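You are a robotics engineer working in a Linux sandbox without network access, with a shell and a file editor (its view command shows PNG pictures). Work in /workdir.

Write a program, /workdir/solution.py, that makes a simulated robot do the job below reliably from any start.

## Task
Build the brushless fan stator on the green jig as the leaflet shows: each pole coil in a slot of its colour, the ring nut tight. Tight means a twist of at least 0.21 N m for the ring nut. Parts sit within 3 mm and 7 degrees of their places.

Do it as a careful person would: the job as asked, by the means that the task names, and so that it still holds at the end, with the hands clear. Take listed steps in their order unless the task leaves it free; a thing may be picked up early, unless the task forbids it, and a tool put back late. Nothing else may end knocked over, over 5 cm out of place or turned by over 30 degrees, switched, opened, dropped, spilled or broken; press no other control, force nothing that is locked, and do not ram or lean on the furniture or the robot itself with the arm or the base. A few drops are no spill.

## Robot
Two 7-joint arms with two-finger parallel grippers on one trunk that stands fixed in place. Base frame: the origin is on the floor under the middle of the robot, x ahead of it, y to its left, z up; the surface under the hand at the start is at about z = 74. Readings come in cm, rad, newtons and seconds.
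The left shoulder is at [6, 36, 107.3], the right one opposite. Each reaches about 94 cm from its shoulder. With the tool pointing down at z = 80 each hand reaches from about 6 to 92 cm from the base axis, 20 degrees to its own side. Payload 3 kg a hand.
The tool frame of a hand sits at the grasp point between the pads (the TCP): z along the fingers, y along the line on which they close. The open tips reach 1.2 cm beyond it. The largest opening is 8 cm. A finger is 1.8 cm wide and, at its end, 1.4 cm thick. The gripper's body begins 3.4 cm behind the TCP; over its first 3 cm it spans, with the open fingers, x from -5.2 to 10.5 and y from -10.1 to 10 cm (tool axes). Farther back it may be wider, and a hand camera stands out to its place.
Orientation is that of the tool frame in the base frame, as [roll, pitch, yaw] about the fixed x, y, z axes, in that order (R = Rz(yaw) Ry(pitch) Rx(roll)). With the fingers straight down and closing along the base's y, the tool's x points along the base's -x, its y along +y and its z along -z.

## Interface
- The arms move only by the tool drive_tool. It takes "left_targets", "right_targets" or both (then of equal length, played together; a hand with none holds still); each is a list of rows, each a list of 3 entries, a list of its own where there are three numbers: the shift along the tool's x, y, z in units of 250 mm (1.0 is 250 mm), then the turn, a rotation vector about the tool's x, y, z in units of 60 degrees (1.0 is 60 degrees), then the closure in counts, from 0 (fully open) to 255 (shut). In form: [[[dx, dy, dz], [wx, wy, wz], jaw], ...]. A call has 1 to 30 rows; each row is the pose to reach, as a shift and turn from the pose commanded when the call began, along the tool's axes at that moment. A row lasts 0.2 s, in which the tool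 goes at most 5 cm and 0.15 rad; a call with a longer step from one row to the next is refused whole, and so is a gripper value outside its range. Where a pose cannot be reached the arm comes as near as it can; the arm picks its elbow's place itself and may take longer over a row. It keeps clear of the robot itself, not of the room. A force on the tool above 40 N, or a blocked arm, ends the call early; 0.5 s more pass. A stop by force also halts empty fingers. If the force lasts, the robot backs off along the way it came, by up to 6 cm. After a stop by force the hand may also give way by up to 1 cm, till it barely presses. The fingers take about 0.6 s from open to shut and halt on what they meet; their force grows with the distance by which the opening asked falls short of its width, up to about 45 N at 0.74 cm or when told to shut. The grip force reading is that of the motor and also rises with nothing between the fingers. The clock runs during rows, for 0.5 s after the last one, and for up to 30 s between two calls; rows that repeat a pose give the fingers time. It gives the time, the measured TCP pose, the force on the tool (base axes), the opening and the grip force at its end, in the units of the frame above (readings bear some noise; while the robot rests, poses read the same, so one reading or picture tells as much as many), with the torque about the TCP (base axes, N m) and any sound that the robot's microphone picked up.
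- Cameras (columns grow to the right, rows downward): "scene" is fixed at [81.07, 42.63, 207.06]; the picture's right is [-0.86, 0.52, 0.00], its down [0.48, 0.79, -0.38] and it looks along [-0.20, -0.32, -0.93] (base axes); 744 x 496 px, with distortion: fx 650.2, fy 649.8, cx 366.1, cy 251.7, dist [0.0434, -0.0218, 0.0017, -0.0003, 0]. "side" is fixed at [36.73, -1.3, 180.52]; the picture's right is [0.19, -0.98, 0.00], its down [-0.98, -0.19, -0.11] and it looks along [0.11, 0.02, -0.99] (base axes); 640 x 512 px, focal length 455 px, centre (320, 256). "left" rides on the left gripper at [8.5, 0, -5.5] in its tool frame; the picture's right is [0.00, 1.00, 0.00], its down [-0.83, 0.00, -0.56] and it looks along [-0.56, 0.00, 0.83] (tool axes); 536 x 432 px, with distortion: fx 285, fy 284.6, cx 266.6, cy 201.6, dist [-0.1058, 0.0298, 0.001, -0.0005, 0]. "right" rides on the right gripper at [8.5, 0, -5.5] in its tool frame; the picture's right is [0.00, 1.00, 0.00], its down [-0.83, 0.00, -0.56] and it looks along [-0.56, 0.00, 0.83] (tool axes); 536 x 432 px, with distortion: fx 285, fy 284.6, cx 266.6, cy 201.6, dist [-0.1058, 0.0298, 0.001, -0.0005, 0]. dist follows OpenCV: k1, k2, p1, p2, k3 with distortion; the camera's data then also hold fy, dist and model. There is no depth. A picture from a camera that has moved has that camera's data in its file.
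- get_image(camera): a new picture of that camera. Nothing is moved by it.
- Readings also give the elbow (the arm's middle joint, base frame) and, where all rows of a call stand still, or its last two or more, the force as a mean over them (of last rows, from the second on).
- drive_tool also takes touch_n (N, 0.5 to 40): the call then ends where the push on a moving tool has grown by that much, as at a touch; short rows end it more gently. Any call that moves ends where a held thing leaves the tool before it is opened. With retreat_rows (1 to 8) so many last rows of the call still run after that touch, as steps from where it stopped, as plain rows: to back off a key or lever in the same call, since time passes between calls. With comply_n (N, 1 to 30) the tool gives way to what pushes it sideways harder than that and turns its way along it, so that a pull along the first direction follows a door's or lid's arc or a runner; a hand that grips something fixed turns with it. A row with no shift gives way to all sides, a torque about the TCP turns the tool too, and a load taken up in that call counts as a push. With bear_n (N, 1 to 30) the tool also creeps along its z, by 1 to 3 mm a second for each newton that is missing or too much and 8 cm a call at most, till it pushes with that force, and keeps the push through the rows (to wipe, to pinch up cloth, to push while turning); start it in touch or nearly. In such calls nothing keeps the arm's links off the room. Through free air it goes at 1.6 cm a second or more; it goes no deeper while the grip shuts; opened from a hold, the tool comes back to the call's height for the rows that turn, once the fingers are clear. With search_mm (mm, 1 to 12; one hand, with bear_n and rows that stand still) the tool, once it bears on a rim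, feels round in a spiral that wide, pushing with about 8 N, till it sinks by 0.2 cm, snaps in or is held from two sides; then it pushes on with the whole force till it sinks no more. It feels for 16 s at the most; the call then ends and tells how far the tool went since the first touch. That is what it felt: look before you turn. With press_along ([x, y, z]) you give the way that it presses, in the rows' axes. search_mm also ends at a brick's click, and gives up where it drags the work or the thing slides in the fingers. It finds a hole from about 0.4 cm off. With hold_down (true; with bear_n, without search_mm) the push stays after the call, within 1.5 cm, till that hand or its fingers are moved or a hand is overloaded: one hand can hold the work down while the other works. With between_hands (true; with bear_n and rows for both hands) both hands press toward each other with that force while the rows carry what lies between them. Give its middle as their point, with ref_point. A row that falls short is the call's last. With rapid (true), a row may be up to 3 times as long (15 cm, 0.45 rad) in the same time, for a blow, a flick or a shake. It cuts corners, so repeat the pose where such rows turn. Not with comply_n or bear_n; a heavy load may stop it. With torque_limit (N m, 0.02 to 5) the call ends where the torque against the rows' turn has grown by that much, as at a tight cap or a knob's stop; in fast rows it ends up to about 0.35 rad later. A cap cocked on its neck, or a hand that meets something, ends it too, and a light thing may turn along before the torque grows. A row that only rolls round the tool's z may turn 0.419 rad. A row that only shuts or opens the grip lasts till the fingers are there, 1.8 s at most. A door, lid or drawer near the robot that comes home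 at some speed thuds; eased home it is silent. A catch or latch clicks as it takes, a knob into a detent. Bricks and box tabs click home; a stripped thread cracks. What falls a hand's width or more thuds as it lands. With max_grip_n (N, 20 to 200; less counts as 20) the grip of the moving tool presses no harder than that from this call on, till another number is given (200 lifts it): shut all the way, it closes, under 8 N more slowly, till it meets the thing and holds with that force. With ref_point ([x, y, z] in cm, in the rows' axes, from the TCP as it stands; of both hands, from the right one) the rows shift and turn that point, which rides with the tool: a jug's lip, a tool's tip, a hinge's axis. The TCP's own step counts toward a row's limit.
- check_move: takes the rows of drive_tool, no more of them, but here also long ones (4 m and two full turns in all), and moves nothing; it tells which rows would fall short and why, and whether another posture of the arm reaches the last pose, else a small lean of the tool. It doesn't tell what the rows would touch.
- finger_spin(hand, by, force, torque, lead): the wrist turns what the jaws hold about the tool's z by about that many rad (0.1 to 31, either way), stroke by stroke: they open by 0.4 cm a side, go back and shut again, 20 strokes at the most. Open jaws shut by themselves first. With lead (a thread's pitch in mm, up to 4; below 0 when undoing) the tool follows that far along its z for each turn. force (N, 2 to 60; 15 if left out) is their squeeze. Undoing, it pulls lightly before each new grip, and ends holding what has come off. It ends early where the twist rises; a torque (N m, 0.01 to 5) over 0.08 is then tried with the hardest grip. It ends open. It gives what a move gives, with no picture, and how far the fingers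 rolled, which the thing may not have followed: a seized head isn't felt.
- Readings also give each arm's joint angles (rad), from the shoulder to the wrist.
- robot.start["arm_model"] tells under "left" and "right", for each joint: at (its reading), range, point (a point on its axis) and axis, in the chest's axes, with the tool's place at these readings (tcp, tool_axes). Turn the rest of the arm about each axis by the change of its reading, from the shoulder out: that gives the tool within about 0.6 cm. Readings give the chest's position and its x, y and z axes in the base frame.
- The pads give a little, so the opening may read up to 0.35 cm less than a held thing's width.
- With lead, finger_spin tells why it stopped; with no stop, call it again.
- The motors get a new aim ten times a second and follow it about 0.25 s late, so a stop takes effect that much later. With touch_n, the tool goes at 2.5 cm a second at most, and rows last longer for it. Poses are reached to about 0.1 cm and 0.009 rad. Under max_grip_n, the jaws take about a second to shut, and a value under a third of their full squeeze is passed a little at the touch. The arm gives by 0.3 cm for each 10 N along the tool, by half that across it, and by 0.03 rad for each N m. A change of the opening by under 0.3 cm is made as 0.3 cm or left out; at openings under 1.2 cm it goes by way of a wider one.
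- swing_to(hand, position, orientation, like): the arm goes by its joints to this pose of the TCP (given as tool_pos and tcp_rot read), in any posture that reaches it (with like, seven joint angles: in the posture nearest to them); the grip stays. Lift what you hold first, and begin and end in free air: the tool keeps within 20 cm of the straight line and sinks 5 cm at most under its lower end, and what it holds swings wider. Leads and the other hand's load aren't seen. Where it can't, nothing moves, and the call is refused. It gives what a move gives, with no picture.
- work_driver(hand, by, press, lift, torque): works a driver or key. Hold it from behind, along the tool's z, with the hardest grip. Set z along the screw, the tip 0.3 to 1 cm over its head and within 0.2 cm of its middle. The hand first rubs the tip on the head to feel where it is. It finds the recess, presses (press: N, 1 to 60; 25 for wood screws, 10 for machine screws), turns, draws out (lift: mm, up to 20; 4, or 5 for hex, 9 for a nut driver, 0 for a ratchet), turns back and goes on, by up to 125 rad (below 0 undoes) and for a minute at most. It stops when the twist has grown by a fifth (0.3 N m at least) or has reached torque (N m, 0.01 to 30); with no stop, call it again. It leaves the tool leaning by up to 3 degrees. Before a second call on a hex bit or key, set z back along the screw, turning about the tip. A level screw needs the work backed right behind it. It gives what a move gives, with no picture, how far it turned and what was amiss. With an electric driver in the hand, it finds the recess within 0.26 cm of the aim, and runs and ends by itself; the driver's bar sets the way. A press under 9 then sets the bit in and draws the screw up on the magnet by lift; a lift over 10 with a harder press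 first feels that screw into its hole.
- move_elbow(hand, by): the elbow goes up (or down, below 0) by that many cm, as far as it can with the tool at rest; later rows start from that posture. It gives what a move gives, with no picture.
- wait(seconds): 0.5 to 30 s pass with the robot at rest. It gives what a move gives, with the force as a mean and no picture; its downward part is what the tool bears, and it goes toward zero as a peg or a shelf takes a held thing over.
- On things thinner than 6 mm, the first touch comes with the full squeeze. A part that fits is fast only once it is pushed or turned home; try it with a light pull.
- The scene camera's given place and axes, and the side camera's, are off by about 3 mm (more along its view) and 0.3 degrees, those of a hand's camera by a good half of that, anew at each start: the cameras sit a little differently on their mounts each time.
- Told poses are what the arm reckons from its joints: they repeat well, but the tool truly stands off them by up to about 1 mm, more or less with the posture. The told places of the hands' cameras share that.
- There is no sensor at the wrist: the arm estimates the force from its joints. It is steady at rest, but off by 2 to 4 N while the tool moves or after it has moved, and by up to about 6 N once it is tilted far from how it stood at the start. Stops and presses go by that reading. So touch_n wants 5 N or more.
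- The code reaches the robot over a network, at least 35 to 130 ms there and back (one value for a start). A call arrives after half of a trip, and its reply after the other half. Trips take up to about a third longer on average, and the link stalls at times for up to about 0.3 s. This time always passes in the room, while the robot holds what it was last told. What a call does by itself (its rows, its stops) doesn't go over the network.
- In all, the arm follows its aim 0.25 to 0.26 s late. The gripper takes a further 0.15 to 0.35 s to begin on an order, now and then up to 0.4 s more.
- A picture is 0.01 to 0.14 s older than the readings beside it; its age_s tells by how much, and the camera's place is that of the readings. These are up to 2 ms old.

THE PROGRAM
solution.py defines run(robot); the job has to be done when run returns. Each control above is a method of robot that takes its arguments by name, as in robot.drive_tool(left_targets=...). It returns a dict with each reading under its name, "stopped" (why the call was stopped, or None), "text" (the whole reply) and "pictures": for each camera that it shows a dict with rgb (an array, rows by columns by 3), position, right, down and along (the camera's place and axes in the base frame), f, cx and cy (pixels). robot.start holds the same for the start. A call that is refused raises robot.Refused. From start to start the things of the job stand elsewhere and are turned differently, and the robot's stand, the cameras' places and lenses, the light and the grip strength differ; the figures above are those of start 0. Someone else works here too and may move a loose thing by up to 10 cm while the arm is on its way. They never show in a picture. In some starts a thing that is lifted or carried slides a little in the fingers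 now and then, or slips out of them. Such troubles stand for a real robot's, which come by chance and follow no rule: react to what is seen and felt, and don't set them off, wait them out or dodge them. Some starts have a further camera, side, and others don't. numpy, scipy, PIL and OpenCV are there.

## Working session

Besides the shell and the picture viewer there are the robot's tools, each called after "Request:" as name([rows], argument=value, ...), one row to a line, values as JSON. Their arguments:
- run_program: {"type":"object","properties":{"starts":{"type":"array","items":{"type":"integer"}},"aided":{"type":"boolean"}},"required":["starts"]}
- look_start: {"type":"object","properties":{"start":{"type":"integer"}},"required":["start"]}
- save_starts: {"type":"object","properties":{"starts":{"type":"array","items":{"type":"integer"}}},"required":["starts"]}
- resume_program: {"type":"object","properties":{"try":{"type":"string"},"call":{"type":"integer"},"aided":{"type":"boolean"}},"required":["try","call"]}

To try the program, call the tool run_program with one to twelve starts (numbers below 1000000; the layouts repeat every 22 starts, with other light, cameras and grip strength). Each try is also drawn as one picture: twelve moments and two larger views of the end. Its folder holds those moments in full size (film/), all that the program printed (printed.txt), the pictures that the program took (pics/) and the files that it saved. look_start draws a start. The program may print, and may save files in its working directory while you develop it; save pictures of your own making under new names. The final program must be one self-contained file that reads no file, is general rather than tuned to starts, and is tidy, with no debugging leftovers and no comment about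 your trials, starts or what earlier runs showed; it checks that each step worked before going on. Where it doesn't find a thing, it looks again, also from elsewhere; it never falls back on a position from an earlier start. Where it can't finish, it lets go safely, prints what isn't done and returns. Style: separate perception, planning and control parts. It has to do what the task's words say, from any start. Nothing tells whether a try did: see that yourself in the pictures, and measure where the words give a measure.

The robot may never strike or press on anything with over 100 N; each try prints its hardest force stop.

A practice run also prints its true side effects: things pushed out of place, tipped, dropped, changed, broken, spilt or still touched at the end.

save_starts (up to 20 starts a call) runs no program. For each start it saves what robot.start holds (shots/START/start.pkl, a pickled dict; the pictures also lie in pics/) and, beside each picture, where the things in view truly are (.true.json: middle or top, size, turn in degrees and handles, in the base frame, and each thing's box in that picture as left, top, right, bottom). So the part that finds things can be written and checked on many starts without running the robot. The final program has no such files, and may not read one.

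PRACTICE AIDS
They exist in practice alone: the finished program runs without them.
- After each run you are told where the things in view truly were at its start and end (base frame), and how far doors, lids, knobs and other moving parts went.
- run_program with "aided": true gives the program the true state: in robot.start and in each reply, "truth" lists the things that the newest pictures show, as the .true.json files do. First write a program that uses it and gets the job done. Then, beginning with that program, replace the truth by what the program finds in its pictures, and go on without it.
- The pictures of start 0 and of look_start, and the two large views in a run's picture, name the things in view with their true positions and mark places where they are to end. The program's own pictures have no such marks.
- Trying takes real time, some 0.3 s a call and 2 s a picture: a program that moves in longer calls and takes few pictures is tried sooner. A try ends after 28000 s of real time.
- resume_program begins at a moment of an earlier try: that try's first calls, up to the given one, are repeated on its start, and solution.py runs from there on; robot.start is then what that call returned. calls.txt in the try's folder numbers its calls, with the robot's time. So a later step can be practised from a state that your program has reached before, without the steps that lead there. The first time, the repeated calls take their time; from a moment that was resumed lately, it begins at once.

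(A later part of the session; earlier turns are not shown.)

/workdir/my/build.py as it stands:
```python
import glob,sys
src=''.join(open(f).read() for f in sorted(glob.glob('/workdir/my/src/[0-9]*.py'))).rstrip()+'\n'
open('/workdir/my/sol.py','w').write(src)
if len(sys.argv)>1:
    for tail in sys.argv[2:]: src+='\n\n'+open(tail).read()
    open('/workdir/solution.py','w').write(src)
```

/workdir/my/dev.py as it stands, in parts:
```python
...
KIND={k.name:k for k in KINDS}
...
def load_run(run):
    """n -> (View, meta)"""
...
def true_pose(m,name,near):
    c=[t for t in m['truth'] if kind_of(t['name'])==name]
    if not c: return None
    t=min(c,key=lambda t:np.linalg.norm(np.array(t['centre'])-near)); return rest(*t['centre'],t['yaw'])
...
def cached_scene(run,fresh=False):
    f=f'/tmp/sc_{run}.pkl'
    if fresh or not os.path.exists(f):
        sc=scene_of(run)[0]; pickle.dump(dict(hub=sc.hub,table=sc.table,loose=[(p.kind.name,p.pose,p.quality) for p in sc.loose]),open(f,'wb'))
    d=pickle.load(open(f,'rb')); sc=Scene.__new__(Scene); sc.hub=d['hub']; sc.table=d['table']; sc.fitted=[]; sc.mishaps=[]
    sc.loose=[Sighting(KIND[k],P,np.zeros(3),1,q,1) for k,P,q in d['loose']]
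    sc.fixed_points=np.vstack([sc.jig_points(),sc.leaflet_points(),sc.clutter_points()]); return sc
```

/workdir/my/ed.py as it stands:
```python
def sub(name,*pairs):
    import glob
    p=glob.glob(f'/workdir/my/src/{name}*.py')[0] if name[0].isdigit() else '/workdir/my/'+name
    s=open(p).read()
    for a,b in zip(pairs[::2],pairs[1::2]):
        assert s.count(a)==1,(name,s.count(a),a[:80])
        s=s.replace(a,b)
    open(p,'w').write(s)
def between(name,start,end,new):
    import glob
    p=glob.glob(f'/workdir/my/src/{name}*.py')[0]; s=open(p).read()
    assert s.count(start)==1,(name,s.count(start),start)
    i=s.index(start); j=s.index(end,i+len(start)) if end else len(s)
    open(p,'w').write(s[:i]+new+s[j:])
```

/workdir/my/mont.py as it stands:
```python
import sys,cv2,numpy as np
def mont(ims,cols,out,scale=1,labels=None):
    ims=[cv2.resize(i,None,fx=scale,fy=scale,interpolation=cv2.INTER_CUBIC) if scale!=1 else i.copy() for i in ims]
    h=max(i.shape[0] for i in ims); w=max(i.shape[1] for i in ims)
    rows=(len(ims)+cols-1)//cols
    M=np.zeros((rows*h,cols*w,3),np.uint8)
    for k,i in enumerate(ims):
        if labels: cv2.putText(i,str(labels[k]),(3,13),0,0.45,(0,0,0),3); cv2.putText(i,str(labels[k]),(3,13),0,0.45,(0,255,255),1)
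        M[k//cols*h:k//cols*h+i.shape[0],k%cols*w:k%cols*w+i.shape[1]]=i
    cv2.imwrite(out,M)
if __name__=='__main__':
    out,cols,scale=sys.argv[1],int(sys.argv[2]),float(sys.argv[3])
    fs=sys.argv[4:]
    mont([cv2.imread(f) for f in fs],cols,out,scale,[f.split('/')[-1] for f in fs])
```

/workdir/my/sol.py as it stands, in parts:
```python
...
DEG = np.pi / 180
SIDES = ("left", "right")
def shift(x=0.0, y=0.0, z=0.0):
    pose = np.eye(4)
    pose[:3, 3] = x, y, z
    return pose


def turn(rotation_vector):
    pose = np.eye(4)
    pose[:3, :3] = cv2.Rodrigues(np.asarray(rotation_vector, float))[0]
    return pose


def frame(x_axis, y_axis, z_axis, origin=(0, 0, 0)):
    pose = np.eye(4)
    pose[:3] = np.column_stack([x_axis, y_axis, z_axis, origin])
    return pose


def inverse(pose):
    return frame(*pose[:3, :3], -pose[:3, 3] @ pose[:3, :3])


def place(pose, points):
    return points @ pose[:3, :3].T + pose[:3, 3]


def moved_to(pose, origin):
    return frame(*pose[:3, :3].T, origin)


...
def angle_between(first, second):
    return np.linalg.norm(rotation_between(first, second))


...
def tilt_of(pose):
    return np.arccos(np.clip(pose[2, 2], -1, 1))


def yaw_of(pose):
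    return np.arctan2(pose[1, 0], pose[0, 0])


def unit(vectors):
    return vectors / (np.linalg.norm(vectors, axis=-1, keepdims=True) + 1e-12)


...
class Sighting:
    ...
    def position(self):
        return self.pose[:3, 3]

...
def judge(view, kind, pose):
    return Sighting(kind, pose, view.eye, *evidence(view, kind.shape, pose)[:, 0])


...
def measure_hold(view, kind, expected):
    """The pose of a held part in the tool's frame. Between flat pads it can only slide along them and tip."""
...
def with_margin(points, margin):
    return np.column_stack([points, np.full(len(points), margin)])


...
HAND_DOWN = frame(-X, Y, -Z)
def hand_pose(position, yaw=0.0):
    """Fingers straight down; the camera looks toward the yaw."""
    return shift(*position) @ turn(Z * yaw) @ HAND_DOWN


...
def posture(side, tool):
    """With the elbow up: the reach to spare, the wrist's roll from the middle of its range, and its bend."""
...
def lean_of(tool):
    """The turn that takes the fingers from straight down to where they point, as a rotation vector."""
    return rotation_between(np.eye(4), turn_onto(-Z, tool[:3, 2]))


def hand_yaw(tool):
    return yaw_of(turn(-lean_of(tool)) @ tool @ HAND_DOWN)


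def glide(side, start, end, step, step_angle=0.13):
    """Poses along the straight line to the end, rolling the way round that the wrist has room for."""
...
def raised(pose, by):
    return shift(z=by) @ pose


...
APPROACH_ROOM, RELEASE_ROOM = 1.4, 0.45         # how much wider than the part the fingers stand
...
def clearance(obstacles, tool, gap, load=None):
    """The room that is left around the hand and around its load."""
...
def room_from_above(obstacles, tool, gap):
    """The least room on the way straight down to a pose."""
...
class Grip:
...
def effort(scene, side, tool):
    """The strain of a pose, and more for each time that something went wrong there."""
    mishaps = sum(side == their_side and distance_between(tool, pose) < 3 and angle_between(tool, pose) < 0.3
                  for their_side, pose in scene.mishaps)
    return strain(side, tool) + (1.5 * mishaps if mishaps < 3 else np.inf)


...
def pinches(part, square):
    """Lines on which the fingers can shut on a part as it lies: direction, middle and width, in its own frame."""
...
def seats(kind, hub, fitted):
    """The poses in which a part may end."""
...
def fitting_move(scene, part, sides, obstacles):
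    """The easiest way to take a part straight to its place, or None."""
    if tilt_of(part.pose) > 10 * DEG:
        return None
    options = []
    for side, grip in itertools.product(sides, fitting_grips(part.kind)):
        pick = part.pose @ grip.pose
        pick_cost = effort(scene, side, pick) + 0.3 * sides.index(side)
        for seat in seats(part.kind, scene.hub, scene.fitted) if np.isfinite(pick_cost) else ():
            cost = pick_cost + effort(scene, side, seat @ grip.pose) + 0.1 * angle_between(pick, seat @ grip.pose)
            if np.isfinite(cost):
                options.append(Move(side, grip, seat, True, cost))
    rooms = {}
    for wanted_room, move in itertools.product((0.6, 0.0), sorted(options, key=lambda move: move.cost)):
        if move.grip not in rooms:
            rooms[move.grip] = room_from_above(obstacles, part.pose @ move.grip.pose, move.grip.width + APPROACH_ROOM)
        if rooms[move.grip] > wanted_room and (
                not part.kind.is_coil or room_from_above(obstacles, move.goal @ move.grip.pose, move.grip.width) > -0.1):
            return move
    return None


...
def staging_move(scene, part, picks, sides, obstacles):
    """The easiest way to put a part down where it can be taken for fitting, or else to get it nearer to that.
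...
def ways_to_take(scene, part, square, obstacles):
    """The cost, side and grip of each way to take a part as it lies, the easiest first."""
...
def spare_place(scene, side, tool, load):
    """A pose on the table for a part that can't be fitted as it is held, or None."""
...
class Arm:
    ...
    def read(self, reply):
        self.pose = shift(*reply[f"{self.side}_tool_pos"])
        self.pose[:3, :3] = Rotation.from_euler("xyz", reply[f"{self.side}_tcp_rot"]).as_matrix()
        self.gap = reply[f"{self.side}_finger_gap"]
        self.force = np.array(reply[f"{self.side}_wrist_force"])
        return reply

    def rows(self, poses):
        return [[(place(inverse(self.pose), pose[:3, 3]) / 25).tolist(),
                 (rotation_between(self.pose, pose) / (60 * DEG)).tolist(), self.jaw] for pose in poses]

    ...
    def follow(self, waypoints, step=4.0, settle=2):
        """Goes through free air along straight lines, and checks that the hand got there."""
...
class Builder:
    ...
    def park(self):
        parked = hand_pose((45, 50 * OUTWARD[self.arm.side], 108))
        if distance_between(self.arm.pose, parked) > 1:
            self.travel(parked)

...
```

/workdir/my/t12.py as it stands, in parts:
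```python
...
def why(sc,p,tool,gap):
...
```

```bash
cd /workdir/my; python3 - <<'EOF'
from ed import *
between('60','def pinches(part, square):','def seats(','''def pinches(part):
    """Lines on which the fingers can shut squarely on a part: direction, middle and width, in its own frame."""
    kind, up = part.kind, part.pose[2, :3]
    if kind.is_coil:
        return [(Y, 0.3 * X, kind.width), (Y, 0 * X, kind.width), (X, 0 * X, 4.0), (Z, 0.3 * X, 3.0)]
    if abs(up[2]) > 0.95:
        return [(place(turn(Z * yaw), X), 0.1 * Z, kind.width) for yaw in np.arange(12) * 15 * DEG]
    return [(unit(np.cross(up, Z)), 0.1 * Z, kind.width)]


def square_grips(part):
    """Grips on the faces of a part as it lies, leaning by up to 50 degrees."""
    up = part.pose[2, :3]
    for (axis, middle, width), sign in itertools.product(pinches(part), (1, -1)):
        for pitch in np.arange(-50, 51, 5) * DEG if abs(axis @ up) < 0.45 else ():
            fingers = place(turn(axis * pitch), -unit(up - (up @ axis) * axis))
            for short in (0.55, 0.9, 1.25):
                yield Grip(frame(np.cross(sign * axis, fingers), sign * axis, fingers, middle - short * fingers), width)


def skew_grips(part):
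    """Grips on whatever the fingers meet, for a part that lies awkwardly; the hand may also lean sideways."""
    shape, to_part = part.kind.shape, moved_to(inverse(part.pose), 0.3 * X * part.kind.is_coil)
    for yaw, roll, pitch in itertools.product(range(0, 360, 10), (0, 8, -8, 16, -16), range(-48, 49, 4)):
        pose = to_part @ turn(Z * yaw * DEG) @ turn(X * roll * DEG) @ turn(Y * pitch * DEG) @ HAND_DOWN
        points = place(inverse(pose), shape.edge_points)
        points = points[np.abs(points[:, 0]) < 1.1]
        for overlap in (1.0, 1.5):
            tips = points[:, 2].min() + overlap
            met = points[points[:, 2] < tips, 1]
            yield Grip(pose @ shift(0, (met.min() + met.max()) / 2, tips - 1.2), np.ptp(met), square=False)


def passes_over(part, grip):
    """Whether the fingers get down to a grip and shut on it without meeting the rest of the part."""
    points = part.kind.shape.points
    beside = points[np.abs(place(inverse(grip.pose), points)[:, 1]) > grip.width / 2 + 0.25]
    return all(clearance(with_margin(place(part.pose, beside), 0.1), raised(part.pose @ grip.pose, height),
                         grip.width + room) > 0 for height, room in ((0, 0), (0, APPROACH_ROOM), (0.8, APPROACH_ROOM)))


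''')
between('60','def ways_to_take(','def spare_place(','''def ways_to_take(scene, part, grips, obstacles, least_room):
    """The cost, side and grip of the easiest ways to take a part as it lies."""
    reachable = [(*min((effort(scene, side, part.pose @ grip.pose), side) for side in SIDES), grip) for grip in grips]
    picks = []
    for cost, side, grip in sorted(reachable, key=lambda pick: pick[0]):
        if np.isinf(cost) or len(picks) > 400:
            break
        room = room_from_above(obstacles, part.pose @ grip.pose, grip.width + APPROACH_ROOM)
        if room > least_room and passes_over(part, grip):
            cost += 0.3 * (grip.width != part.kind.width) - 0.3 * grip.pose[:3, 2] @ grip.pose[:3, 3]
            picks.append((cost + 1.5 * max(0, 1 - room) + 3 * max(0, 0.3 - room), side, grip))
    return sorted(picks, key=lambda pick: pick[0])


def plan_move(scene, part, sides):
    """What to do next with a part, or None; sides lists the arms, the one to prefer first."""
    obstacles = scene.obstacles(but=part)
    move = fitting_move(scene, part, sides, obstacles)
    for grips, least_room in ((square_grips, 0), (skew_grips, -0.2)):
        if move is None:
            picks = ways_to_take(scene, part, grips(part), obstacles, least_room)
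            to_be_righted = tilt_of(part.pose) > 10 * DEG and grips is square_grips
            move = staging_move(scene, part, picks if to_be_righted else picks[:6], sides, obstacles)
    return move


''')
EOF
python3 build.py; cat > t9.py <<'EOF'
from dev import *
from t12 import why
for run,xy in (('011_start17',(89.4,6.3)),('011_start5',(85.5,.7))):
    sc=cached_scene(run); p=min(sc.loose,key=lambda p:np.linalg.norm(p.position[:2]-xy)); print(run,p.position,yaw_of(p.pose)/DEG)
    ob=sc.obstacles(but=p); t=time.time()
    W=ways_to_take(sc,p,skew_grips(p),ob,-.2); print(len(W),time.time()-t)
    for c,s,g in W[:8]:
        pick=p.pose@g.pose
        print('  %.2f'%c,s,round(hand_yaw(pick)/DEG),(lean_of(pick)/DEG).round().tolist(),'roll%.0f'%np.degrees(np.arcsin(pick[2,1])),'w%.1f z%.1f sp%.1f'%(g.width,pick[2,3],posture(s,pick)[0]),'room %.2f'%room_from_above(ob,pick,g.width+1.4),why(sc,p,pick,g.width+1.4)[0][:1])
    m=plan_move(sc,p,SIDES); print(m and (m.side,m.goal[:3,3]),time.time()-t)
EOF
python3 t9.py
```

```text
011_start17 [89.494  6.257 75.49 ] -94.71223449802636
51 2.4054646492004395
  3.11 left -65 [-21.0, -29.0, 0.0] roll16 w3.8 z77.3 sp1.2 room 1.75 []
  3.16 left -54 [-12.0, -29.0, 0.0] roll16 w3.9 z77.3 sp1.0 room 1.26 []
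  3.18 left -53 [-23.0, -29.0, 0.0] roll8 w4.2 z77.4 sp1.1 room 1.53 []
  3.21 left -42 [-15.0, -29.0, 0.0] roll8 w4.1 z77.4 sp1.0 room 1.10 []
  3.27 left -15 [-25.0, -29.0, 0.0] roll-16 w3.8 z77.3 sp1.2 room 1.67 []
  3.28 left -5 [-20.0, -29.0, 0.0] roll-16 w3.7 z77.4 sp1.1 room 0.99 []
  3.31 left -40 [-23.0, -28.0, 0.0] roll-0 w4.3 z77.4 sp0.9 room 1.37 []
  3.37 left -27 [-24.0, -28.0, 0.0] roll-8 w4.2 z77.4 sp1.0 room 1.39 []
('left', array([62.  , 14.  , 75.49])) 5.772993326187134
011_start5 [85.475  0.525 75.49 ] -157.73522711550174
30 3.123408317565918
  4.06 left -17 [-22.0, -18.0, 0.0] roll-16 w3.2 z77.5 sp1.0 room 0.35 []
  4.53 left -7 [-19.0, -17.0, 0.0] roll-16 w3.3 z77.6 sp0.7 room 0.35 []
  4.87 left 173 [-19.0, -21.0, 0.0] roll16 w3.6 z77.1 sp1.3 room 0.25 []
  4.87 left 173 [-19.0, -21.0, 0.0] roll16 w3.2 z77.6 sp1.6 room 0.25 []
  4.92 left -18 [-15.0, -20.0, 0.0] roll-8 w3.5 z77.6 sp1.1 room 0.10 [(np.float64(0.1), 'jig', 'pad', 0)]
  4.93 left -177 [-15.0, -20.0, 0.0] roll16 w3.3 z77.6 sp1.0 room 0.19 [(np.float64(0.19), 'jig', 'back', 0)]
  5.20 left 174 [-19.0, -25.0, 0.0] roll16 w3.0 z77.5 sp2.4 room 0.17 [(np.float64(0.17), 'jig', 'back', 0)]
  5.23 left 173 [-19.0, -17.0, 0.0] roll16 w3.3 z77.6 sp0.7 room 0.40 []
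('left', array([58.  , -6.  , 75.49])) 7.266761541366577
```

```bash
cd /workdir/my; python3 - <<'EOF'
from ed import *
sub('60','''        for overlap in (1.0, 1.5):
            tips = points[:, 2].min() + overlap
            met = points[points[:, 2] < tips, 1]
            yield Grip(pose @ shift(0, (met.min() + met.max()) / 2, tips - 1.2), np.ptp(met), square=False)
''','''        for tips in points[:, 2].min() + np.array([1.0, 1.4, 1.8]):
            met, met_higher = (points[points[:, 2] < depth, 1] for depth in (tips, tips - 0.6))
            if np.ptp(met) < np.ptp(met_higher) + 0.25:
                yield Grip(pose @ shift(0, (met.min() + met.max()) / 2, tips - 1.2), np.ptp(met), square=False)
''','''        room = room_from_above(obstacles, part.pose @ grip.pose, grip.width + APPROACH_ROOM)
        if room > least_room and passes_over(part, grip):
            cost += 0.3 * (grip.width != part.kind.width) - 0.3 * grip.pose[:3, 2] @ grip.pose[:3, 3]
            picks.append((cost + 1.5 * max(0, 1 - room) + 3 * max(0, 0.3 - room), side, grip))
''','''        pick = part.pose @ grip.pose
        room = room_from_above(obstacles, pick, grip.width + APPROACH_ROOM)
        if room > least_room and passes_over(part, grip):
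            shallow, aslant = pick[:3, 2] @ (part.position - pick[:3, 3]), abs(pick[2, 1])
            cost += 0.3 * (grip.width != part.kind.width) + 0.3 * shallow + 3 * aslant
            picks.append((cost + 1.5 * max(0, 1 - room) + 3 * max(0, 0.3 - room), side, grip))
''')
EOF
python3 build.py; python3 t9.py
```

```text
011_start17 [89.494  6.257 75.49 ] -94.71223449802636
5 1.1309406757354736
  3.70 left -30 [-18.0, -31.0, 0.0] roll-0 w4.4 z76.8 sp0.7 room 0.88 []
  5.37 left 150 [-18.0, -31.0, 0.0] roll0 w4.4 z76.8 sp0.7 room 0.88 []
  6.75 left -13 [1.0, -37.0, 0.0] roll8 w2.9 z77.3 sp0.8 room -0.05 [(np.float64(-0.05), 'leaf', 'body1', 0)]
  6.86 left 167 [1.0, -37.0, 0.0] roll-8 w2.9 z77.3 sp0.8 room -0.05 [(np.float64(-0.05), 'leaf', 'body1', 0)]
  7.02 left 170 [-6.0, -35.0, 0.0] roll-0 w4.1 z76.7 sp0.7 room -0.15 [(np.float64(-0.15), 'leaf', 'body1', 0)]
('left', array([62.  , 14.  , 75.49])) 2.865255117416382
011_start5 [85.475  0.525 75.49 ] -157.73522711550174
1 1.234166145324707
  7.56 left -158 [-9.0, -21.0, 0.0] roll16 w3.9 z77.1 sp0.5 room -0.11 [(np.float64(-0.11), 'jig', 'back', 0)]
('left', array([58.  , -6.  , 75.49])) 2.9918367862701416
```

```bash
cd /workdir/my; cat > t13.py <<'EOF'
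from dev import *
from t12 import why
rng=np.random.default_rng(0)
for run,xy in (('011_start5',(85.5,.7)),):
    sc=cached_scene(run); p=min(sc.loose,key=lambda p:np.linalg.norm(p.position[:2]-xy)); print(run,p.position,yaw_of(p.pose)/DEG, sc.hub[:3,3])
    ob=sc.obstacles(but=p); ob=ob[np.abs(ob[:,:2]-p.position[:2]).max(1)<30]
    R=[]; t=time.time(); shape=p.kind.shape
    while time.time()-t<100:
        yaw=rng.uniform(0,360); roll=rng.uniform(-20,20); pitch=rng.uniform(-48,48); off=rng.uniform(-.9,.9); ov=rng.uniform(1,1.8)
        pose=moved_to(inverse(p.pose),.3*X)@turn(Z*yaw*DEG)@turn(X*roll*DEG)@turn(Y*pitch*DEG)@HAND_DOWN@shift(x=off)
        if max(posture(s,p.pose@pose@shift(z=-1.7))[0] for s in SIDES)<-.3: continue
        points=place(inverse(pose),shape.edge_points); points=points[np.abs(points[:,0])<1.1]
        tips=points[:,2].min()+ov
        met,mh=(points[points[:,2]<d,1] for d in (tips,tips-.6))
        if np.ptp(met)>np.ptp(mh)+.25 or np.ptp(met)<2.6: continue
        g=Grip(pose@shift(0,(met.min()+met.max())/2,tips-1.2),np.ptp(met),False); T=p.pose@g.pose
        for s in SIDES:
            sp,ro,be=posture(s,T)
            if sp>0.05 and abs(ro)<160*DEG:
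                r=room_from_above(ob,T,g.width+1.4)
                if r>-.3 and passes_over(p,g): R.append((round(float(r),2),s,round(yaw),round(roll),round(pitch),round(off,1),round(ov,1),round(float(g.width),1),round(float(sp),2),T))
    print(len(R))
    for sp in (.5,.3,.1):
      for mr in (6,12,20):
        print('spare',sp,'roll',mr)
        for r in sorted([r for r in R if abs(r[3])<=mr and r[8]>=sp],key=lambda r:-r[0])[:3]: print('  ',r[:-1],why(sc,p,r[-1],r[7]+1.4)[0][:1])
EOF
python3 t13.py; cat > reach_test.py <<'EOF'
def run(robot):
    b = Builder(robot); b.park(); b.arm = arm = b.arms["left"]
    for yaw, lean in ((-20, 24), (160, 24)):
        base = turn(turn(Z * -24 * DEG)[:3, :3] @ (Y * -lean * DEG)) @ hand_pose((0, 0, 0), yaw * DEG)
        def at(spare, z=92):
            lo, hi = 40, 110
            for _ in range(30):
                mid = (lo + hi) / 2; p = moved_to(base, (6 + mid * np.cos(-20 * DEG), 36 + mid * np.sin(-20 * DEG), z))
                lo, hi = (mid, hi) if posture("left", p)[0] > spare else (lo, mid)
            return p
        arm.follow([at(8, 100), at(2)])
        for spare in (1, .5, .35, .2, .1, 0, -.2, -.5):
            p = at(spare); t0 = robot.wait(seconds=0.5)["t"]
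            txt = robot.check_move(left_targets=arm.rows([p]))["text"][:100]
            r = arm.read(robot.drive_tool(left_targets=arm.rows(glide("left", arm.pose, p, 0.5) + [p] * 2)))
            print(yaw, spare, p[:3, 3].round(1), (arm.pose[:3, 3] - p[:3, 3]).round(2), "ang %.3f" % angle_between(arm.pose, p), "sp %.2f" % posture("left", arm.pose)[0], "q4", r["left_joint angles"][3], arm.force, r["stopped"], "%.1fs" % (r["t"] - t0), txt)
        arm.follow([at(8, 100)])
EOF
python3 build.py run reach_test.py
```

```text
011_start5 [85.475  0.525 75.49 ] -157.73522711550174 [75.599 -2.072 79.6  ]
187
spare 0.5 roll 6
   (0.73, 'left', 160, 6, 26, 0.9, 1.2, 3.6, 0.51) []
   (0.1, 'left', 169, 5, 25, 0.8, 1.0, 3.5, 0.57) [(np.float64(0.1), 'jig', 'back', 0)]
   (-0.2, 'left', 350, -5, -23, 0.2, 1.3, 3.5, 0.92) [(np.float64(-0.2), 'jig', 'cam', 0)]
spare 0.5 roll 12
   (0.73, 'left', 160, 6, 26, 0.9, 1.2, 3.6, 0.51) []
   (0.62, 'left', 164, 12, 28, 0.6, 1.5, 3.6, 1.19) []
   (0.17, 'left', 157, 10, 28, 0.6, 1.5, 3.7, 0.99) [(np.float64(0.17), 'jig', 'body3', 0)]
spare 0.5 roll 20
   (0.76, 'left', 161, 13, 25, 0.5, 1.5, 3.7, 0.61) []
   (0.73, 'left', 160, 6, 26, 0.9, 1.2, 3.6, 0.51) []
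   (0.62, 'left', 164, 12, 28, 0.6, 1.5, 3.6, 1.19) []
spare 0.3 roll 6
   (0.73, 'left', 160, 6, 26, 0.9, 1.2, 3.6, 0.51) []
   (0.1, 'left', 169, 5, 25, 0.8, 1.0, 3.5, 0.57) [(np.float64(0.1), 'jig', 'back', 0)]
   (-0.01, 'left', 346, -6, -23, -0.3, 1.4, 3.6, 0.36) [(np.float64(-0.01), 'jig', 'cam', 0)]
spare 0.3 roll 12
   (0.73, 'left', 160, 6, 26, 0.9, 1.2, 3.6, 0.51) []
   (0.62, 'left', 164, 12, 28, 0.6, 1.5, 3.6, 1.19) []
   (0.18, 'left', 167, 7, 21, -0.2, 1.4, 3.6, 0.38) [(np.float64(0.18), 'jig', 'back', 0)]
spare 0.3 roll 20
   (0.76, 'left', 161, 13, 25, 0.5, 1.5, 3.7, 0.61) []
   (0.73, 'left', 160, 6, 26, 0.9, 1.2, 3.6, 0.51) []
   (0.62, 'left', 164, 12, 28, 0.6, 1.5, 3.6, 1.19) []
spare 0.1 roll 6
   (0.73, 'left', 160, 6, 26, 0.9, 1.2, 3.6, 0.51) []
   (0.1, 'left', 169, 5, 25, 0.8, 1.0, 3.5, 0.57) [(np.float64(0.1), 'jig', 'back', 0)]
   (-0.01, 'left', 346, -6, -23, -0.3, 1.4, 3.6, 0.36) [(np.float64(-0.01), 'jig', 'cam', 0)]
spare 0.1 roll 12
   (0.73, 'left', 160, 6, 26, 0.9, 1.2, 3.6, 0.51) []
   (0.62, 'left', 164, 12, 28, 0.6, 1.5, 3.6, 1.19) []
   (0.57, 'left', 165, 12, 21, -0.1, 1.5, 3.6, 0.29) []
spare 0.1 roll 20
   (0.76, 'left', 161, 13, 25, 0.5, 1.5, 3.7, 0.61) []
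   (0.73, 'left', 160, 6, 26, 0.9, 1.2, 3.6, 0.51) []
   (0.62, 'left', 164, 12, 28, 0.6, 1.5, 3.6, 1.19) []
```

Request:
run_program(starts=[5], aided=true)

```text
start 5: the program ran to its end; ended at 54 s after 54 calls; force stops 0; side effects: none; picture: runs/012_start5/film.png
truly, at the start (base frame, cm): red pole coil middle [68.4, -12.5, 75.5], turned -77.0 degrees; yellow pole coil middle [70.8, 21.2, 75.5], turned -19.0 degrees; blue pole coil middle [54.9, 15.3, 75.5], turned 140.0 degrees; red pole coil middle [85.5, 0.7, 75.5], turned -159.0 degrees; yellow pole coil middle [84.6, 24.1, 75.5], turned 33.0 degrees; blue pole coil middle [60.7, 6.2, 75.5], turned 141.0 degrees; clamp disc middle [52.7, -22.5, 74.7], turned -131.0 degrees; nylon spacer middle [71.8, 8.1, 74.6], turned -110.0 degrees; driver board middle [80.4, -23.7, 74.7], turned 80.0 degrees; ring nut middle [70.3, -28.4, 74.7], turned -175.0 degrees; spares box lid flap middle [54.7, 31.9, 74.1], turned to 0.0 degrees (shut 90.0, open 0.0); stator hub middle [75.7, -2.0, 80.0], turned -90.0 degrees
truly, at the end (base frame, cm): red pole coil middle [68.4, -12.5, 75.5], turned -77.0 degrees; yellow pole coil middle [70.8, 21.2, 75.5], turned -19.0 degrees; blue pole coil middle [54.9, 15.3, 75.5], turned 140.0 degrees; red pole coil middle [85.5, 0.7, 75.5], turned -159.0 degrees; yellow pole coil middle [84.6, 24.1, 75.5], turned 33.0 degrees; blue pole coil middle [60.7, 6.2, 75.5], turned 141.0 degrees; clamp disc middle [52.7, -22.5, 74.7], turned -131.0 degrees; nylon spacer middle [71.8, 8.1, 74.6], turned -110.0 degrees; driver board middle [80.4, -23.7, 74.7], turned 80.0 degrees; ring nut middle [70.3, -28.4, 74.7], turned -175.0 degrees; stator hub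 middle [75.7, -2.0, 80.0], turned -90.0 degrees; leaflet middle [104.5, -2.3, 87.3], turned -89.0 degrees; top cover middle [71.9, -47.5, 76.0], turned -90.0 degrees; spares box lid flap middle [54.7, 31.9, 74.1], turned to 0.0 degrees (shut 90.0, open 0.0); spares box left lid wing middle [65.3, 41.2, 74.1], turned to 0.0 degrees (shut 90.0, open 0.0)
truly, parts that move: spares box lid flap turns from 90 (shut) to 0 (open) degrees: 0 at the start, 0 to 0 on the way, 0 at the end; spares box left lid wing turns from 90 (shut) to 0 (open) degrees: 0 at the start, 0 to 0 on the way, 0 at the end
-20 1 [88.1  6.1 92. ] [-0.06  0.04  0.02] ang 0.004 sp 1.12 q4 0.817 [-0.1  0.6 -0.6] None 1.6s every row is in reach
-20 0.5 [88.6  5.9 92. ] [-0.    0.03  0.  ] ang 0.010 sp 0.36 q4 0.667 [-0.5  0.6  0. ] None 1.4s every row is in reach
-20 0.35 [88.7  5.9 92. ] [ 0.07 -0.01  0.  ] ang 0.008 sp 0.33 q4 0.658 [-0.8  0.8 -0.3] None 1.2s every row is in reach
-20 0.2 [88.9  5.8 92. ] [-0.04 -0.05  0.02] ang 0.003 sp 0.26 q4 0.632 [ 0.2 -0.1  0.1] None 1.2s every row is in reach
-20 0.1 [89.   5.8 92. ] [ 0.03 -0.02  0.01] ang 0.007 sp 0.05 q4 0.536 [ 0.4  0.8 -1.2] None 1.2s every row is in reach
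-20 0 [89.1  5.8 92. ] [-0.05  0.01  0.  ] ang 0.007 sp -0.01 q4 0.478 [ 0.4  0.8 -0.7] None 1.2s every row is in reach
-20 -0.2 [89.2  5.7 92. ] [-0.15  0.1  -0.05] ang 0.005 sp 0.04 q4 0.52 [-0.1  0.4 -0.2] None 1.4s every row is in reach
-20 -0.5 [89.5  5.6 92. ] [-0.43  0.2  -0.05] ang 0.005 sp 0.04 q4 0.52 [-0.1  0.6 -0.3] None 0.8s left hand would fall short: row 1 (row 1: the arm is stretched; short by 0.7 cm and 0.0 rad; no clea
160 1 [88.1  6.1 92. ] [-0.   -0.    0.04] ang 0.005 sp 1.05 q4 0.784 [-0.6  1.3 -0.4] None 1.6s every row is in reach
160 0.5 [88.6  5.9 92. ] [-0.05  0.01 -0.03] ang 0.005 sp 0.57 q4 0.682 [0.4 0.9 0.1] None 1.5s every row is in reach
160 0.35 [88.7  5.9 92. ] [ 0.04  0.05 -0.05] ang 0.004 sp 0.35 q4 0.63 [ 0.   0.9 -1.3] None 1.2s every row is in reach
160 0.2 [88.9  5.8 92. ] [-0.01 -0.02  0.05] ang 0.004 sp 0.19 q4 0.567 [-0.6  1.5 -0.8] None 1.2s every row is in reach
160 0.1 [89.   5.8 92. ] [-0.01  0.   -0.02] ang 0.006 sp 0.06 q4 0.445 [-0.7  0.8 -0.4] None 1.2s every row is in reach
160 0 [89.1  5.8 92. ] [-0.05  0.1  -0.05] ang 0.004 sp 0.04 q4 0.492 [ 0.1  0.9 -0.6] None 1.6s every row is in reach
160 -0.2 [89.2  5.7 92. ] [-0.18  0.06  0.05] ang 0.004 sp 0.04 q4 0.464 [ 0.6  0.8 -0.3] None 1.2s every row is in reach
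160 -0.5 [89.5  5.6 92. ] [-0.45  0.18  0.04] ang 0.005 sp 0.04 q4 0.464 [ 0.6  0.7 -0.3] None 0.8s left hand would fall short: row 1 (row 1: the arm is stretched; short by 0.7 cm and 0.0 rad; no clea
```

```bash
cd /workdir/my; grep -h -B2 -A1 " spin" /workdir/runs/010_start1/log.txt /workdir/runs/010_start3/log.txt | cut -c1-520; grep -h -B6 -A3 "slipped" /workdir/runs/01*/log.txt | cut -c1-200
```

```text
401 c201  hold pic43 (-0.20 0.02 1.18|tip 0.2) q0.61 (70.71 -6.86 86.89|-0 0 60) TRUE [70.7, -6.9, 87.0] y135.0 t0 cpu 0
409 c206  feel True [0.03 0.1  1.29] z86.50 F [ 2.  -0.2  1.8]
472 c207  spin (70.66 -6.99 86.00|179 0 79) t: 472.2 right_torque: [-0.23, -0.18, 0.04] fingers rolled: 18.5 strokes: 7
535 c208  spin (70.67 -7.03 85.61|-180 -0 79) t: 534.8 right_torque: [-0.1, -0.06, 0.14] fingers rolled: 15.708 strokes: 6
594 c209 STOP the twist at the wrist rose to the torque asked for
594 c209  spin (70.65 -7.00 85.60|180 -0 -138) t: 593.9 right_torque: [-0.02, 0.27, 0.11] fingers rolled: 7.802 strokes: 6 stopped: the twist at the wrist rose to the torque asked for
597 c212  DONE pic44 ring nut q0.79 [-0.01  0.01 -0.02] 1deg TRUE [70.7, -7.0, 84.3] y115.0 t0
--
337 c188  hold pic41 (0.09 0.01 1.07|tip 0.3) q0.85 (65.70 -1.97 86.89|0 -0 0) TRUE [65.7, -2.1, 86.9] y-32.0 t0 cpu 0
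344 c193  feel True [-0.02 -0.01  1.31] z86.41 F [1.2 1.4 0.5]
410 c194  spin (65.72 -1.95 85.94|180 -0 84) t: 409.9 right_torque: [-0.12, 0.07, 0.11] fingers rolled: 18.675 strokes: 7
474 c195  spin (65.74 -1.93 85.62|-180 0 83) t: 473.6 right_torque: [0.16, 0.06, 0.0] fingers rolled: 15.708 strokes: 6
511 c196 STOP the twist at the wrist rose to the torque asked for
511 c196  spin (65.71 -1.91 85.50|180 0 -92) t: 510.9 right_torque: [0.15, 0.12, 0.05] fingers rolled: 4.014 strokes: 4 stopped: the twist at the wrist rose to the torque asked for
514 c199  DONE pic42 ring nut q0.78 [-0.01  0.06 -0.01] 0deg TRUE [65.7, -2.0, 84.3] y-49.0 t0
```

```bash
cd /workdir/my; grep -h -B3 -A2 "PRINT Setback" /workdir/runs/0{09,10,11}*/log.txt | grep -v CHOOSE | cut -c1-190; grep -h "seated\|DONE" /workdir/runs/011_start{4,6,7,11}/log.txt | grep "nut\|spacer" | cut -c1-150
```

```text
325 c150  feel False [ 0.01  0.03 -0.01] z76.63 F [-1.9  0.   1.5]
326 c151  grasp gap 2.65 (0.23 0.02 1.18|tip 7.1)
328 c152 STOP stopped in row 5 (left hand): the held thing left the tool; the commanded pose is now the 
328 c152 PRINT Setback with the blue coil: stopped in row 5 (left hand): the held thing left the tool; the commanded pose is now the measured one
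335 c156  revise pic33 ['(66.25 29.65 75.50|0 0 122) q0.77 TRUE [66.2, 29.7, 75.5] y123.0 t0'] cpu 2
--
410 c195  grasp gap 2.44 (-0.01 -0.06 1.01|tip 0.0)
414 c197  hold pic41 (0.37 -0.06 1.40|tip -36.7) q0.46 (65.50 3.37 86.62|36 9 3) TRUE [65.7, 3.0, 87.0] y26.0 t0 cpu 0
421 c202  feel True [0.02 0.01 4.51] z87.15 F [-0.9  0.6 -0.7]
421 c202 PRINT Setback with the nylon spacer: the nylon spacer doesn't go down the shaft
428 c205  feel False [-0.01  0.02  0.  ] z76.15 F [-1.4  1.8 -0.9]
434 c209  revise pic42 ['(64.20 17.65 74.60|-0 -0 0) q0.77 TRUE [64.2, 17.7, 74.6] y28.0 t0'] cpu 0
--
445 c215  grasp gap 2.42 (-0.04 -0.04 1.01|tip -0.1)
448 c217  hold pic44 (0.44 -0.04 1.33|tip -37.0) q0.50 (65.46 3.47 86.64|36 9 2) TRUE [65.6, 3.0, 86.9] y28.0 t0 cpu 0
456 c222  feel True [0.04 0.06 4.49] z87.11 F [-1.4  0.5 -3.2]
456 c222 PRINT Setback with the nylon spacer: the nylon spacer doesn't go down the shaft
462 c225  feel False [-0.   -0.02 -0.02] z76.09 F [-1.8  1.3 -0.3]
469 c229  revise pic45 ['(64.16 17.51 74.60|-0 -0 -2) q0.77 TRUE [64.1, 17.5, 74.6] y30.0 t0'] cpu 0
--
99 c44  revise pic14 ['(79.03 4.05 75.50|0 0 -135) q0.76 TRUE [79.0, 4.0, 75.5] y-135.0 t0'] cpu 1
103 c46  feel False [ 0.02 -0.03  0.04] z76.79 F [ 2.1 -0.3  2.4]
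104 c47 PRINT Setback with the red coil: the fingers didn't get hold of the red coil
112 c51  revise pic15 ['(77.38 11.24 75.50|0 -0 -141) q0.68 TRUE [77.3, 11.2, 75.5] y-141.0 t0'] cpu 2
--
294 c160  feel False [ 0.04 -0.04  0.02] z75.72 F [1.6 1.4 1.3]
295 c161  grasp gap 2.21 (0.01 0.00 1.02|tip 0.0)
297 c162 STOP stopped in row 9 (right hand): the held thing left the tool; the commanded pose is now the
297 c162 PRINT Setback with the driver board: stopped in row 9 (right hand): the held thing left the tool; the commanded pose is now the measured one
302 c166  revise pic36 ['(72.86 -20.97 74.70|-0 -0 3) q0.83 TRUE [72.8, -21.1, 74.7] y123.0 t0'] cpu 0
--
181 c88  revise pic21 ['(71.13 1.15 75.49|0 0 150) q0.77 TRUE [71.1, 1.0, 75.5] y150.0 t0'] cpu 1
186 c90  feel False [-0.    0.02 -0.07] z76.32 F [-1.5 -2.2 -0.2]
187 c91 PRINT Setback with the yellow coil: the fingers didn't get hold of the yellow coil
194 c95  revise pic22 ['(78.52 7.81 75.49|0 0 146) q0.72 TRUE [78.5, 7.7, 75.5] y147.0 t0'] cpu 1
--
107 c45  revise pic14 ['(56.90 19.23 75.49|-0 0 113) q0.80 TRUE [56.8, 19.3, 75.5] y113.0 t0'] cpu 2
112 c47  feel False [0.04 0.01 0.01] z76.40 F [-1.2  0.   1.6]
114 c48 PRINT Setback with the red coil: the fingers didn't get hold of the red coil
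120 c52  revise pic15 ['(55.15 9.41 75.49|0 0 113) q0.73 TRUE [55.0, 9.5, 75.5] y114.0 t0'] cpu 1
--
103 c44  revise pic14 ['(79.70 1.53 75.49|0 -0 77) q0.71 TRUE [79.7, 1.5, 75.5] y77.0 t0'] cpu 2
108 c46  feel True [0.07 0.07 1.55] z77.58 F [0.2 1.  0.9]
108 c46 PRINT Setback with the red coil: the fingers met something over the red coil
113 c50  revise pic15 ['(75.58 -3.05 75.49|-0 0 72) q0.59 TRUE [75.6, -3.0, 75.5] y73.0 t0'] cpu 2
--
402 c196  feel False [ 0.04  0.02 -0.04] z75.66 F [-0.2  0.  -0.4]
403 c197  grasp gap 2.3 (0.04 0.00 0.96|tip 0.0)
405 c198 STOP stopped in row 5 (right hand): the held thing left the tool; the commanded pose is now the
405 c198 PRINT Setback with the driver board: stopped in row 5 (right hand): the held thing left the tool; the commanded pose is now the measured one
410 c202  revise pic39 ['(51.45 -43.12 74.70|-0 -0 47) q0.80 TRUE [51.6, -43.1, 74.7] y108.0 t0'] cpu 0
403 c199  DONE pic39 nylon spacer q0.61 [-0.17  0.26  0.08] 1deg TRUE [65.7, -6.9, 81.6] y82.0 t0
458 c232  DONE pic45 ring nut q0.34 [ 0.03 -0.01 -0.03] 2deg TRUE [65.7, -7.0, 85.4] y155.0 t0
361 c178  DONE pic37 nylon spacer q0.38 [ 0.04 -0.09  0.07] 1deg TRUE [65.7, -12.0, 81.6] y22.0 t0
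410 c210  DONE pic43 ring nut q0.29 [-0.01 -0.08  0.02] 1deg TRUE [65.7, -12.0, 85.4] y-46.0 t0
394 c191  DONE pic37 nylon spacer q0.38 [-0.12 -0.12  0.11] 0deg TRUE [75.6, -17.0, 81.6] y159.0 t0
454 c231  DONE pic45 ring nut q0.40 [ 0.04  0.04 -0.04] 3deg TRUE [75.7, -17.0, 85.4] y-179.0 t0
402 c202  DONE pic39 nylon spacer q0.47 [ 0.06 -0.09 -0.  ] 1deg TRUE [70.8, -17.0, 81.6] y-11.0 t0
469 c244  DONE pic46 ring nut q0.20 [ 0.01 -0.   -0.  ] 1deg TRUE [70.7, -17.0, 85.4] y-164.0 t0
```

```bash
cd /workdir/my; grep -l "go down the shaft" /workdir/runs/*/log.txt; cat > t14.py <<'EOF'
from dev import *
import re
from multiprocessing import Pool
def job(run):
    V,M=load_run(run); out=[]
    L=open(f'/workdir/runs/{run}/log.txt').read().split('\n')
    for l in L:
        if ' grasp gap' in l: e=np.array(re.findall(r'\((\S+) (\S+) (\S+)\|tip (\S+)\)',l)[0],float)
        if ' hold pic' in l:
            n=int(re.findall(r'pic(\d+)',l)[0]); k=KIND[M[n]['load'][0]]
            if k.is_coil: continue
            P=np.array(M[n]['load'][1]); r=measure_hold(V[n],k,P)
            t=true_pose(M[n],k.name,(V[n].tool@P)[:3,3]); tl=place(inverse(V[n].tool),t[:3,3]) if t is not None else None
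            out.append(f"{run} {n} {k.name} exp{P[:3,3].round(2)} got{r[:3,3].round(2)} tip{np.degrees(np.arctan2(r[0,2],-r[2,2])):.0f} q{judge(V[n],k,V[n].tool@r).quality:.2f} true{None if tl is None else tl.round(2)}")
    return out
if __name__=='__main__':
    runs=[os.path.basename(os.path.dirname(f)) for f in sorted(glob.glob('/workdir/runs/*/pics.jsonl')) if os.path.basename(os.path.dirname(f))>='009']
    for o in Pool(6).map(job,runs):
        for l in o:
            if 'spacer' in l or 'nut' in l: print(l)
EOF
nproc; python3 t14.py
```

```text
/workdir/runs/009_start0/log.txt
2
009_start0 41 nylon spacer exp[-0.01 -0.06  1.01] got[-0.01 -0.05  1.01] tip1 q0.38 true[-0.04  0.04  1.02]
009_start0 44 nylon spacer exp[-0.04 -0.04  1.01] got[-0.2  -0.02  1.19] tip-1 q0.42 true[-0.05 -0.02  1.07]
009_start0 47 nylon spacer exp[ 0.03 -0.07  0.96] got[ 0.16 -0.05  0.85] tip-1 q0.34 true[ 0.04 -0.02  0.93]
009_start0 53 ring nut exp[ 0.01 -0.05  0.97] got[ 0.01 -0.02  1.01] tip-0 q0.92 true[-0.04  0.11  1.  ]
010_start1 37 nylon spacer exp[0.01 0.   1.04] got[-0.03  0.01  0.98] tip1 q0.39 true[-0.13  0.02  1.01]
010_start1 43 ring nut exp[-0.    0.    1.13] got[-0.2   0.02  1.17] tip0 q0.63 true[-0.16  0.01  1.07]
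010_start2 38 nylon spacer exp[0.05 0.   0.97] got[ 0.1  -0.    0.94] tip2 q0.48 true[ 0.14 -0.1   0.99]
010_start2 44 ring nut exp[-0.02  0.    1.06] got[-0.05 -0.    1.02] tip-0 q0.93 true[ 0.03 -0.05  1.03]
010_start3 33 nylon spacer exp[0.03 0.   1.01] got[0.09 0.   1.03] tip2 q0.29 true[ 0.23 -0.06  0.97]
010_start3 41 ring nut exp[0.01 0.   1.04] got[0.07 0.01 1.08] tip0 q0.85 true[ 0.21 -0.03  1.06]
011_start11 38 nylon spacer exp[0.   0.   1.01] got[0.05 0.01 0.96] tip1 q0.49 true[ 0.19 -0.02  0.99]
011_start11 45 ring nut exp[0.06 0.   1.07] got[0.06 0.01 1.05] tip-0 q0.54 true[ 0.32 -0.07  1.04]
011_start4 38 nylon spacer exp[-0.04  0.    0.96] got[-0.06  0.    0.93] tip0 q0.31 true[-0.11  0.    0.95]
011_start4 44 ring nut exp[0.04 0.   1.01] got[-0.1   0.02  1.04] tip-0 q0.92 true[-0.1   0.08  1.06]
011_start6 36 nylon spacer exp[-0.02  0.    1.02] got[-0.02  0.    0.96] tip2 q0.62 true[-0.15  0.14  1.  ]
011_start6 42 ring nut exp[-0.01  0.    1.06] got[-0.05  0.01  1.01] tip0 q0.53 true[-0.1   0.14  1.02]
011_start7 36 nylon spacer exp[-0.01  0.    1.04] got[-0.12  0.    1.09] tip2 q0.45 true[-0.16 -0.09  0.98]
011_start7 44 ring nut exp[0.01 0.   1.03] got[-0.06  0.    0.99] tip-1 q0.89 true[-0.16 -0.02  0.97]
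```

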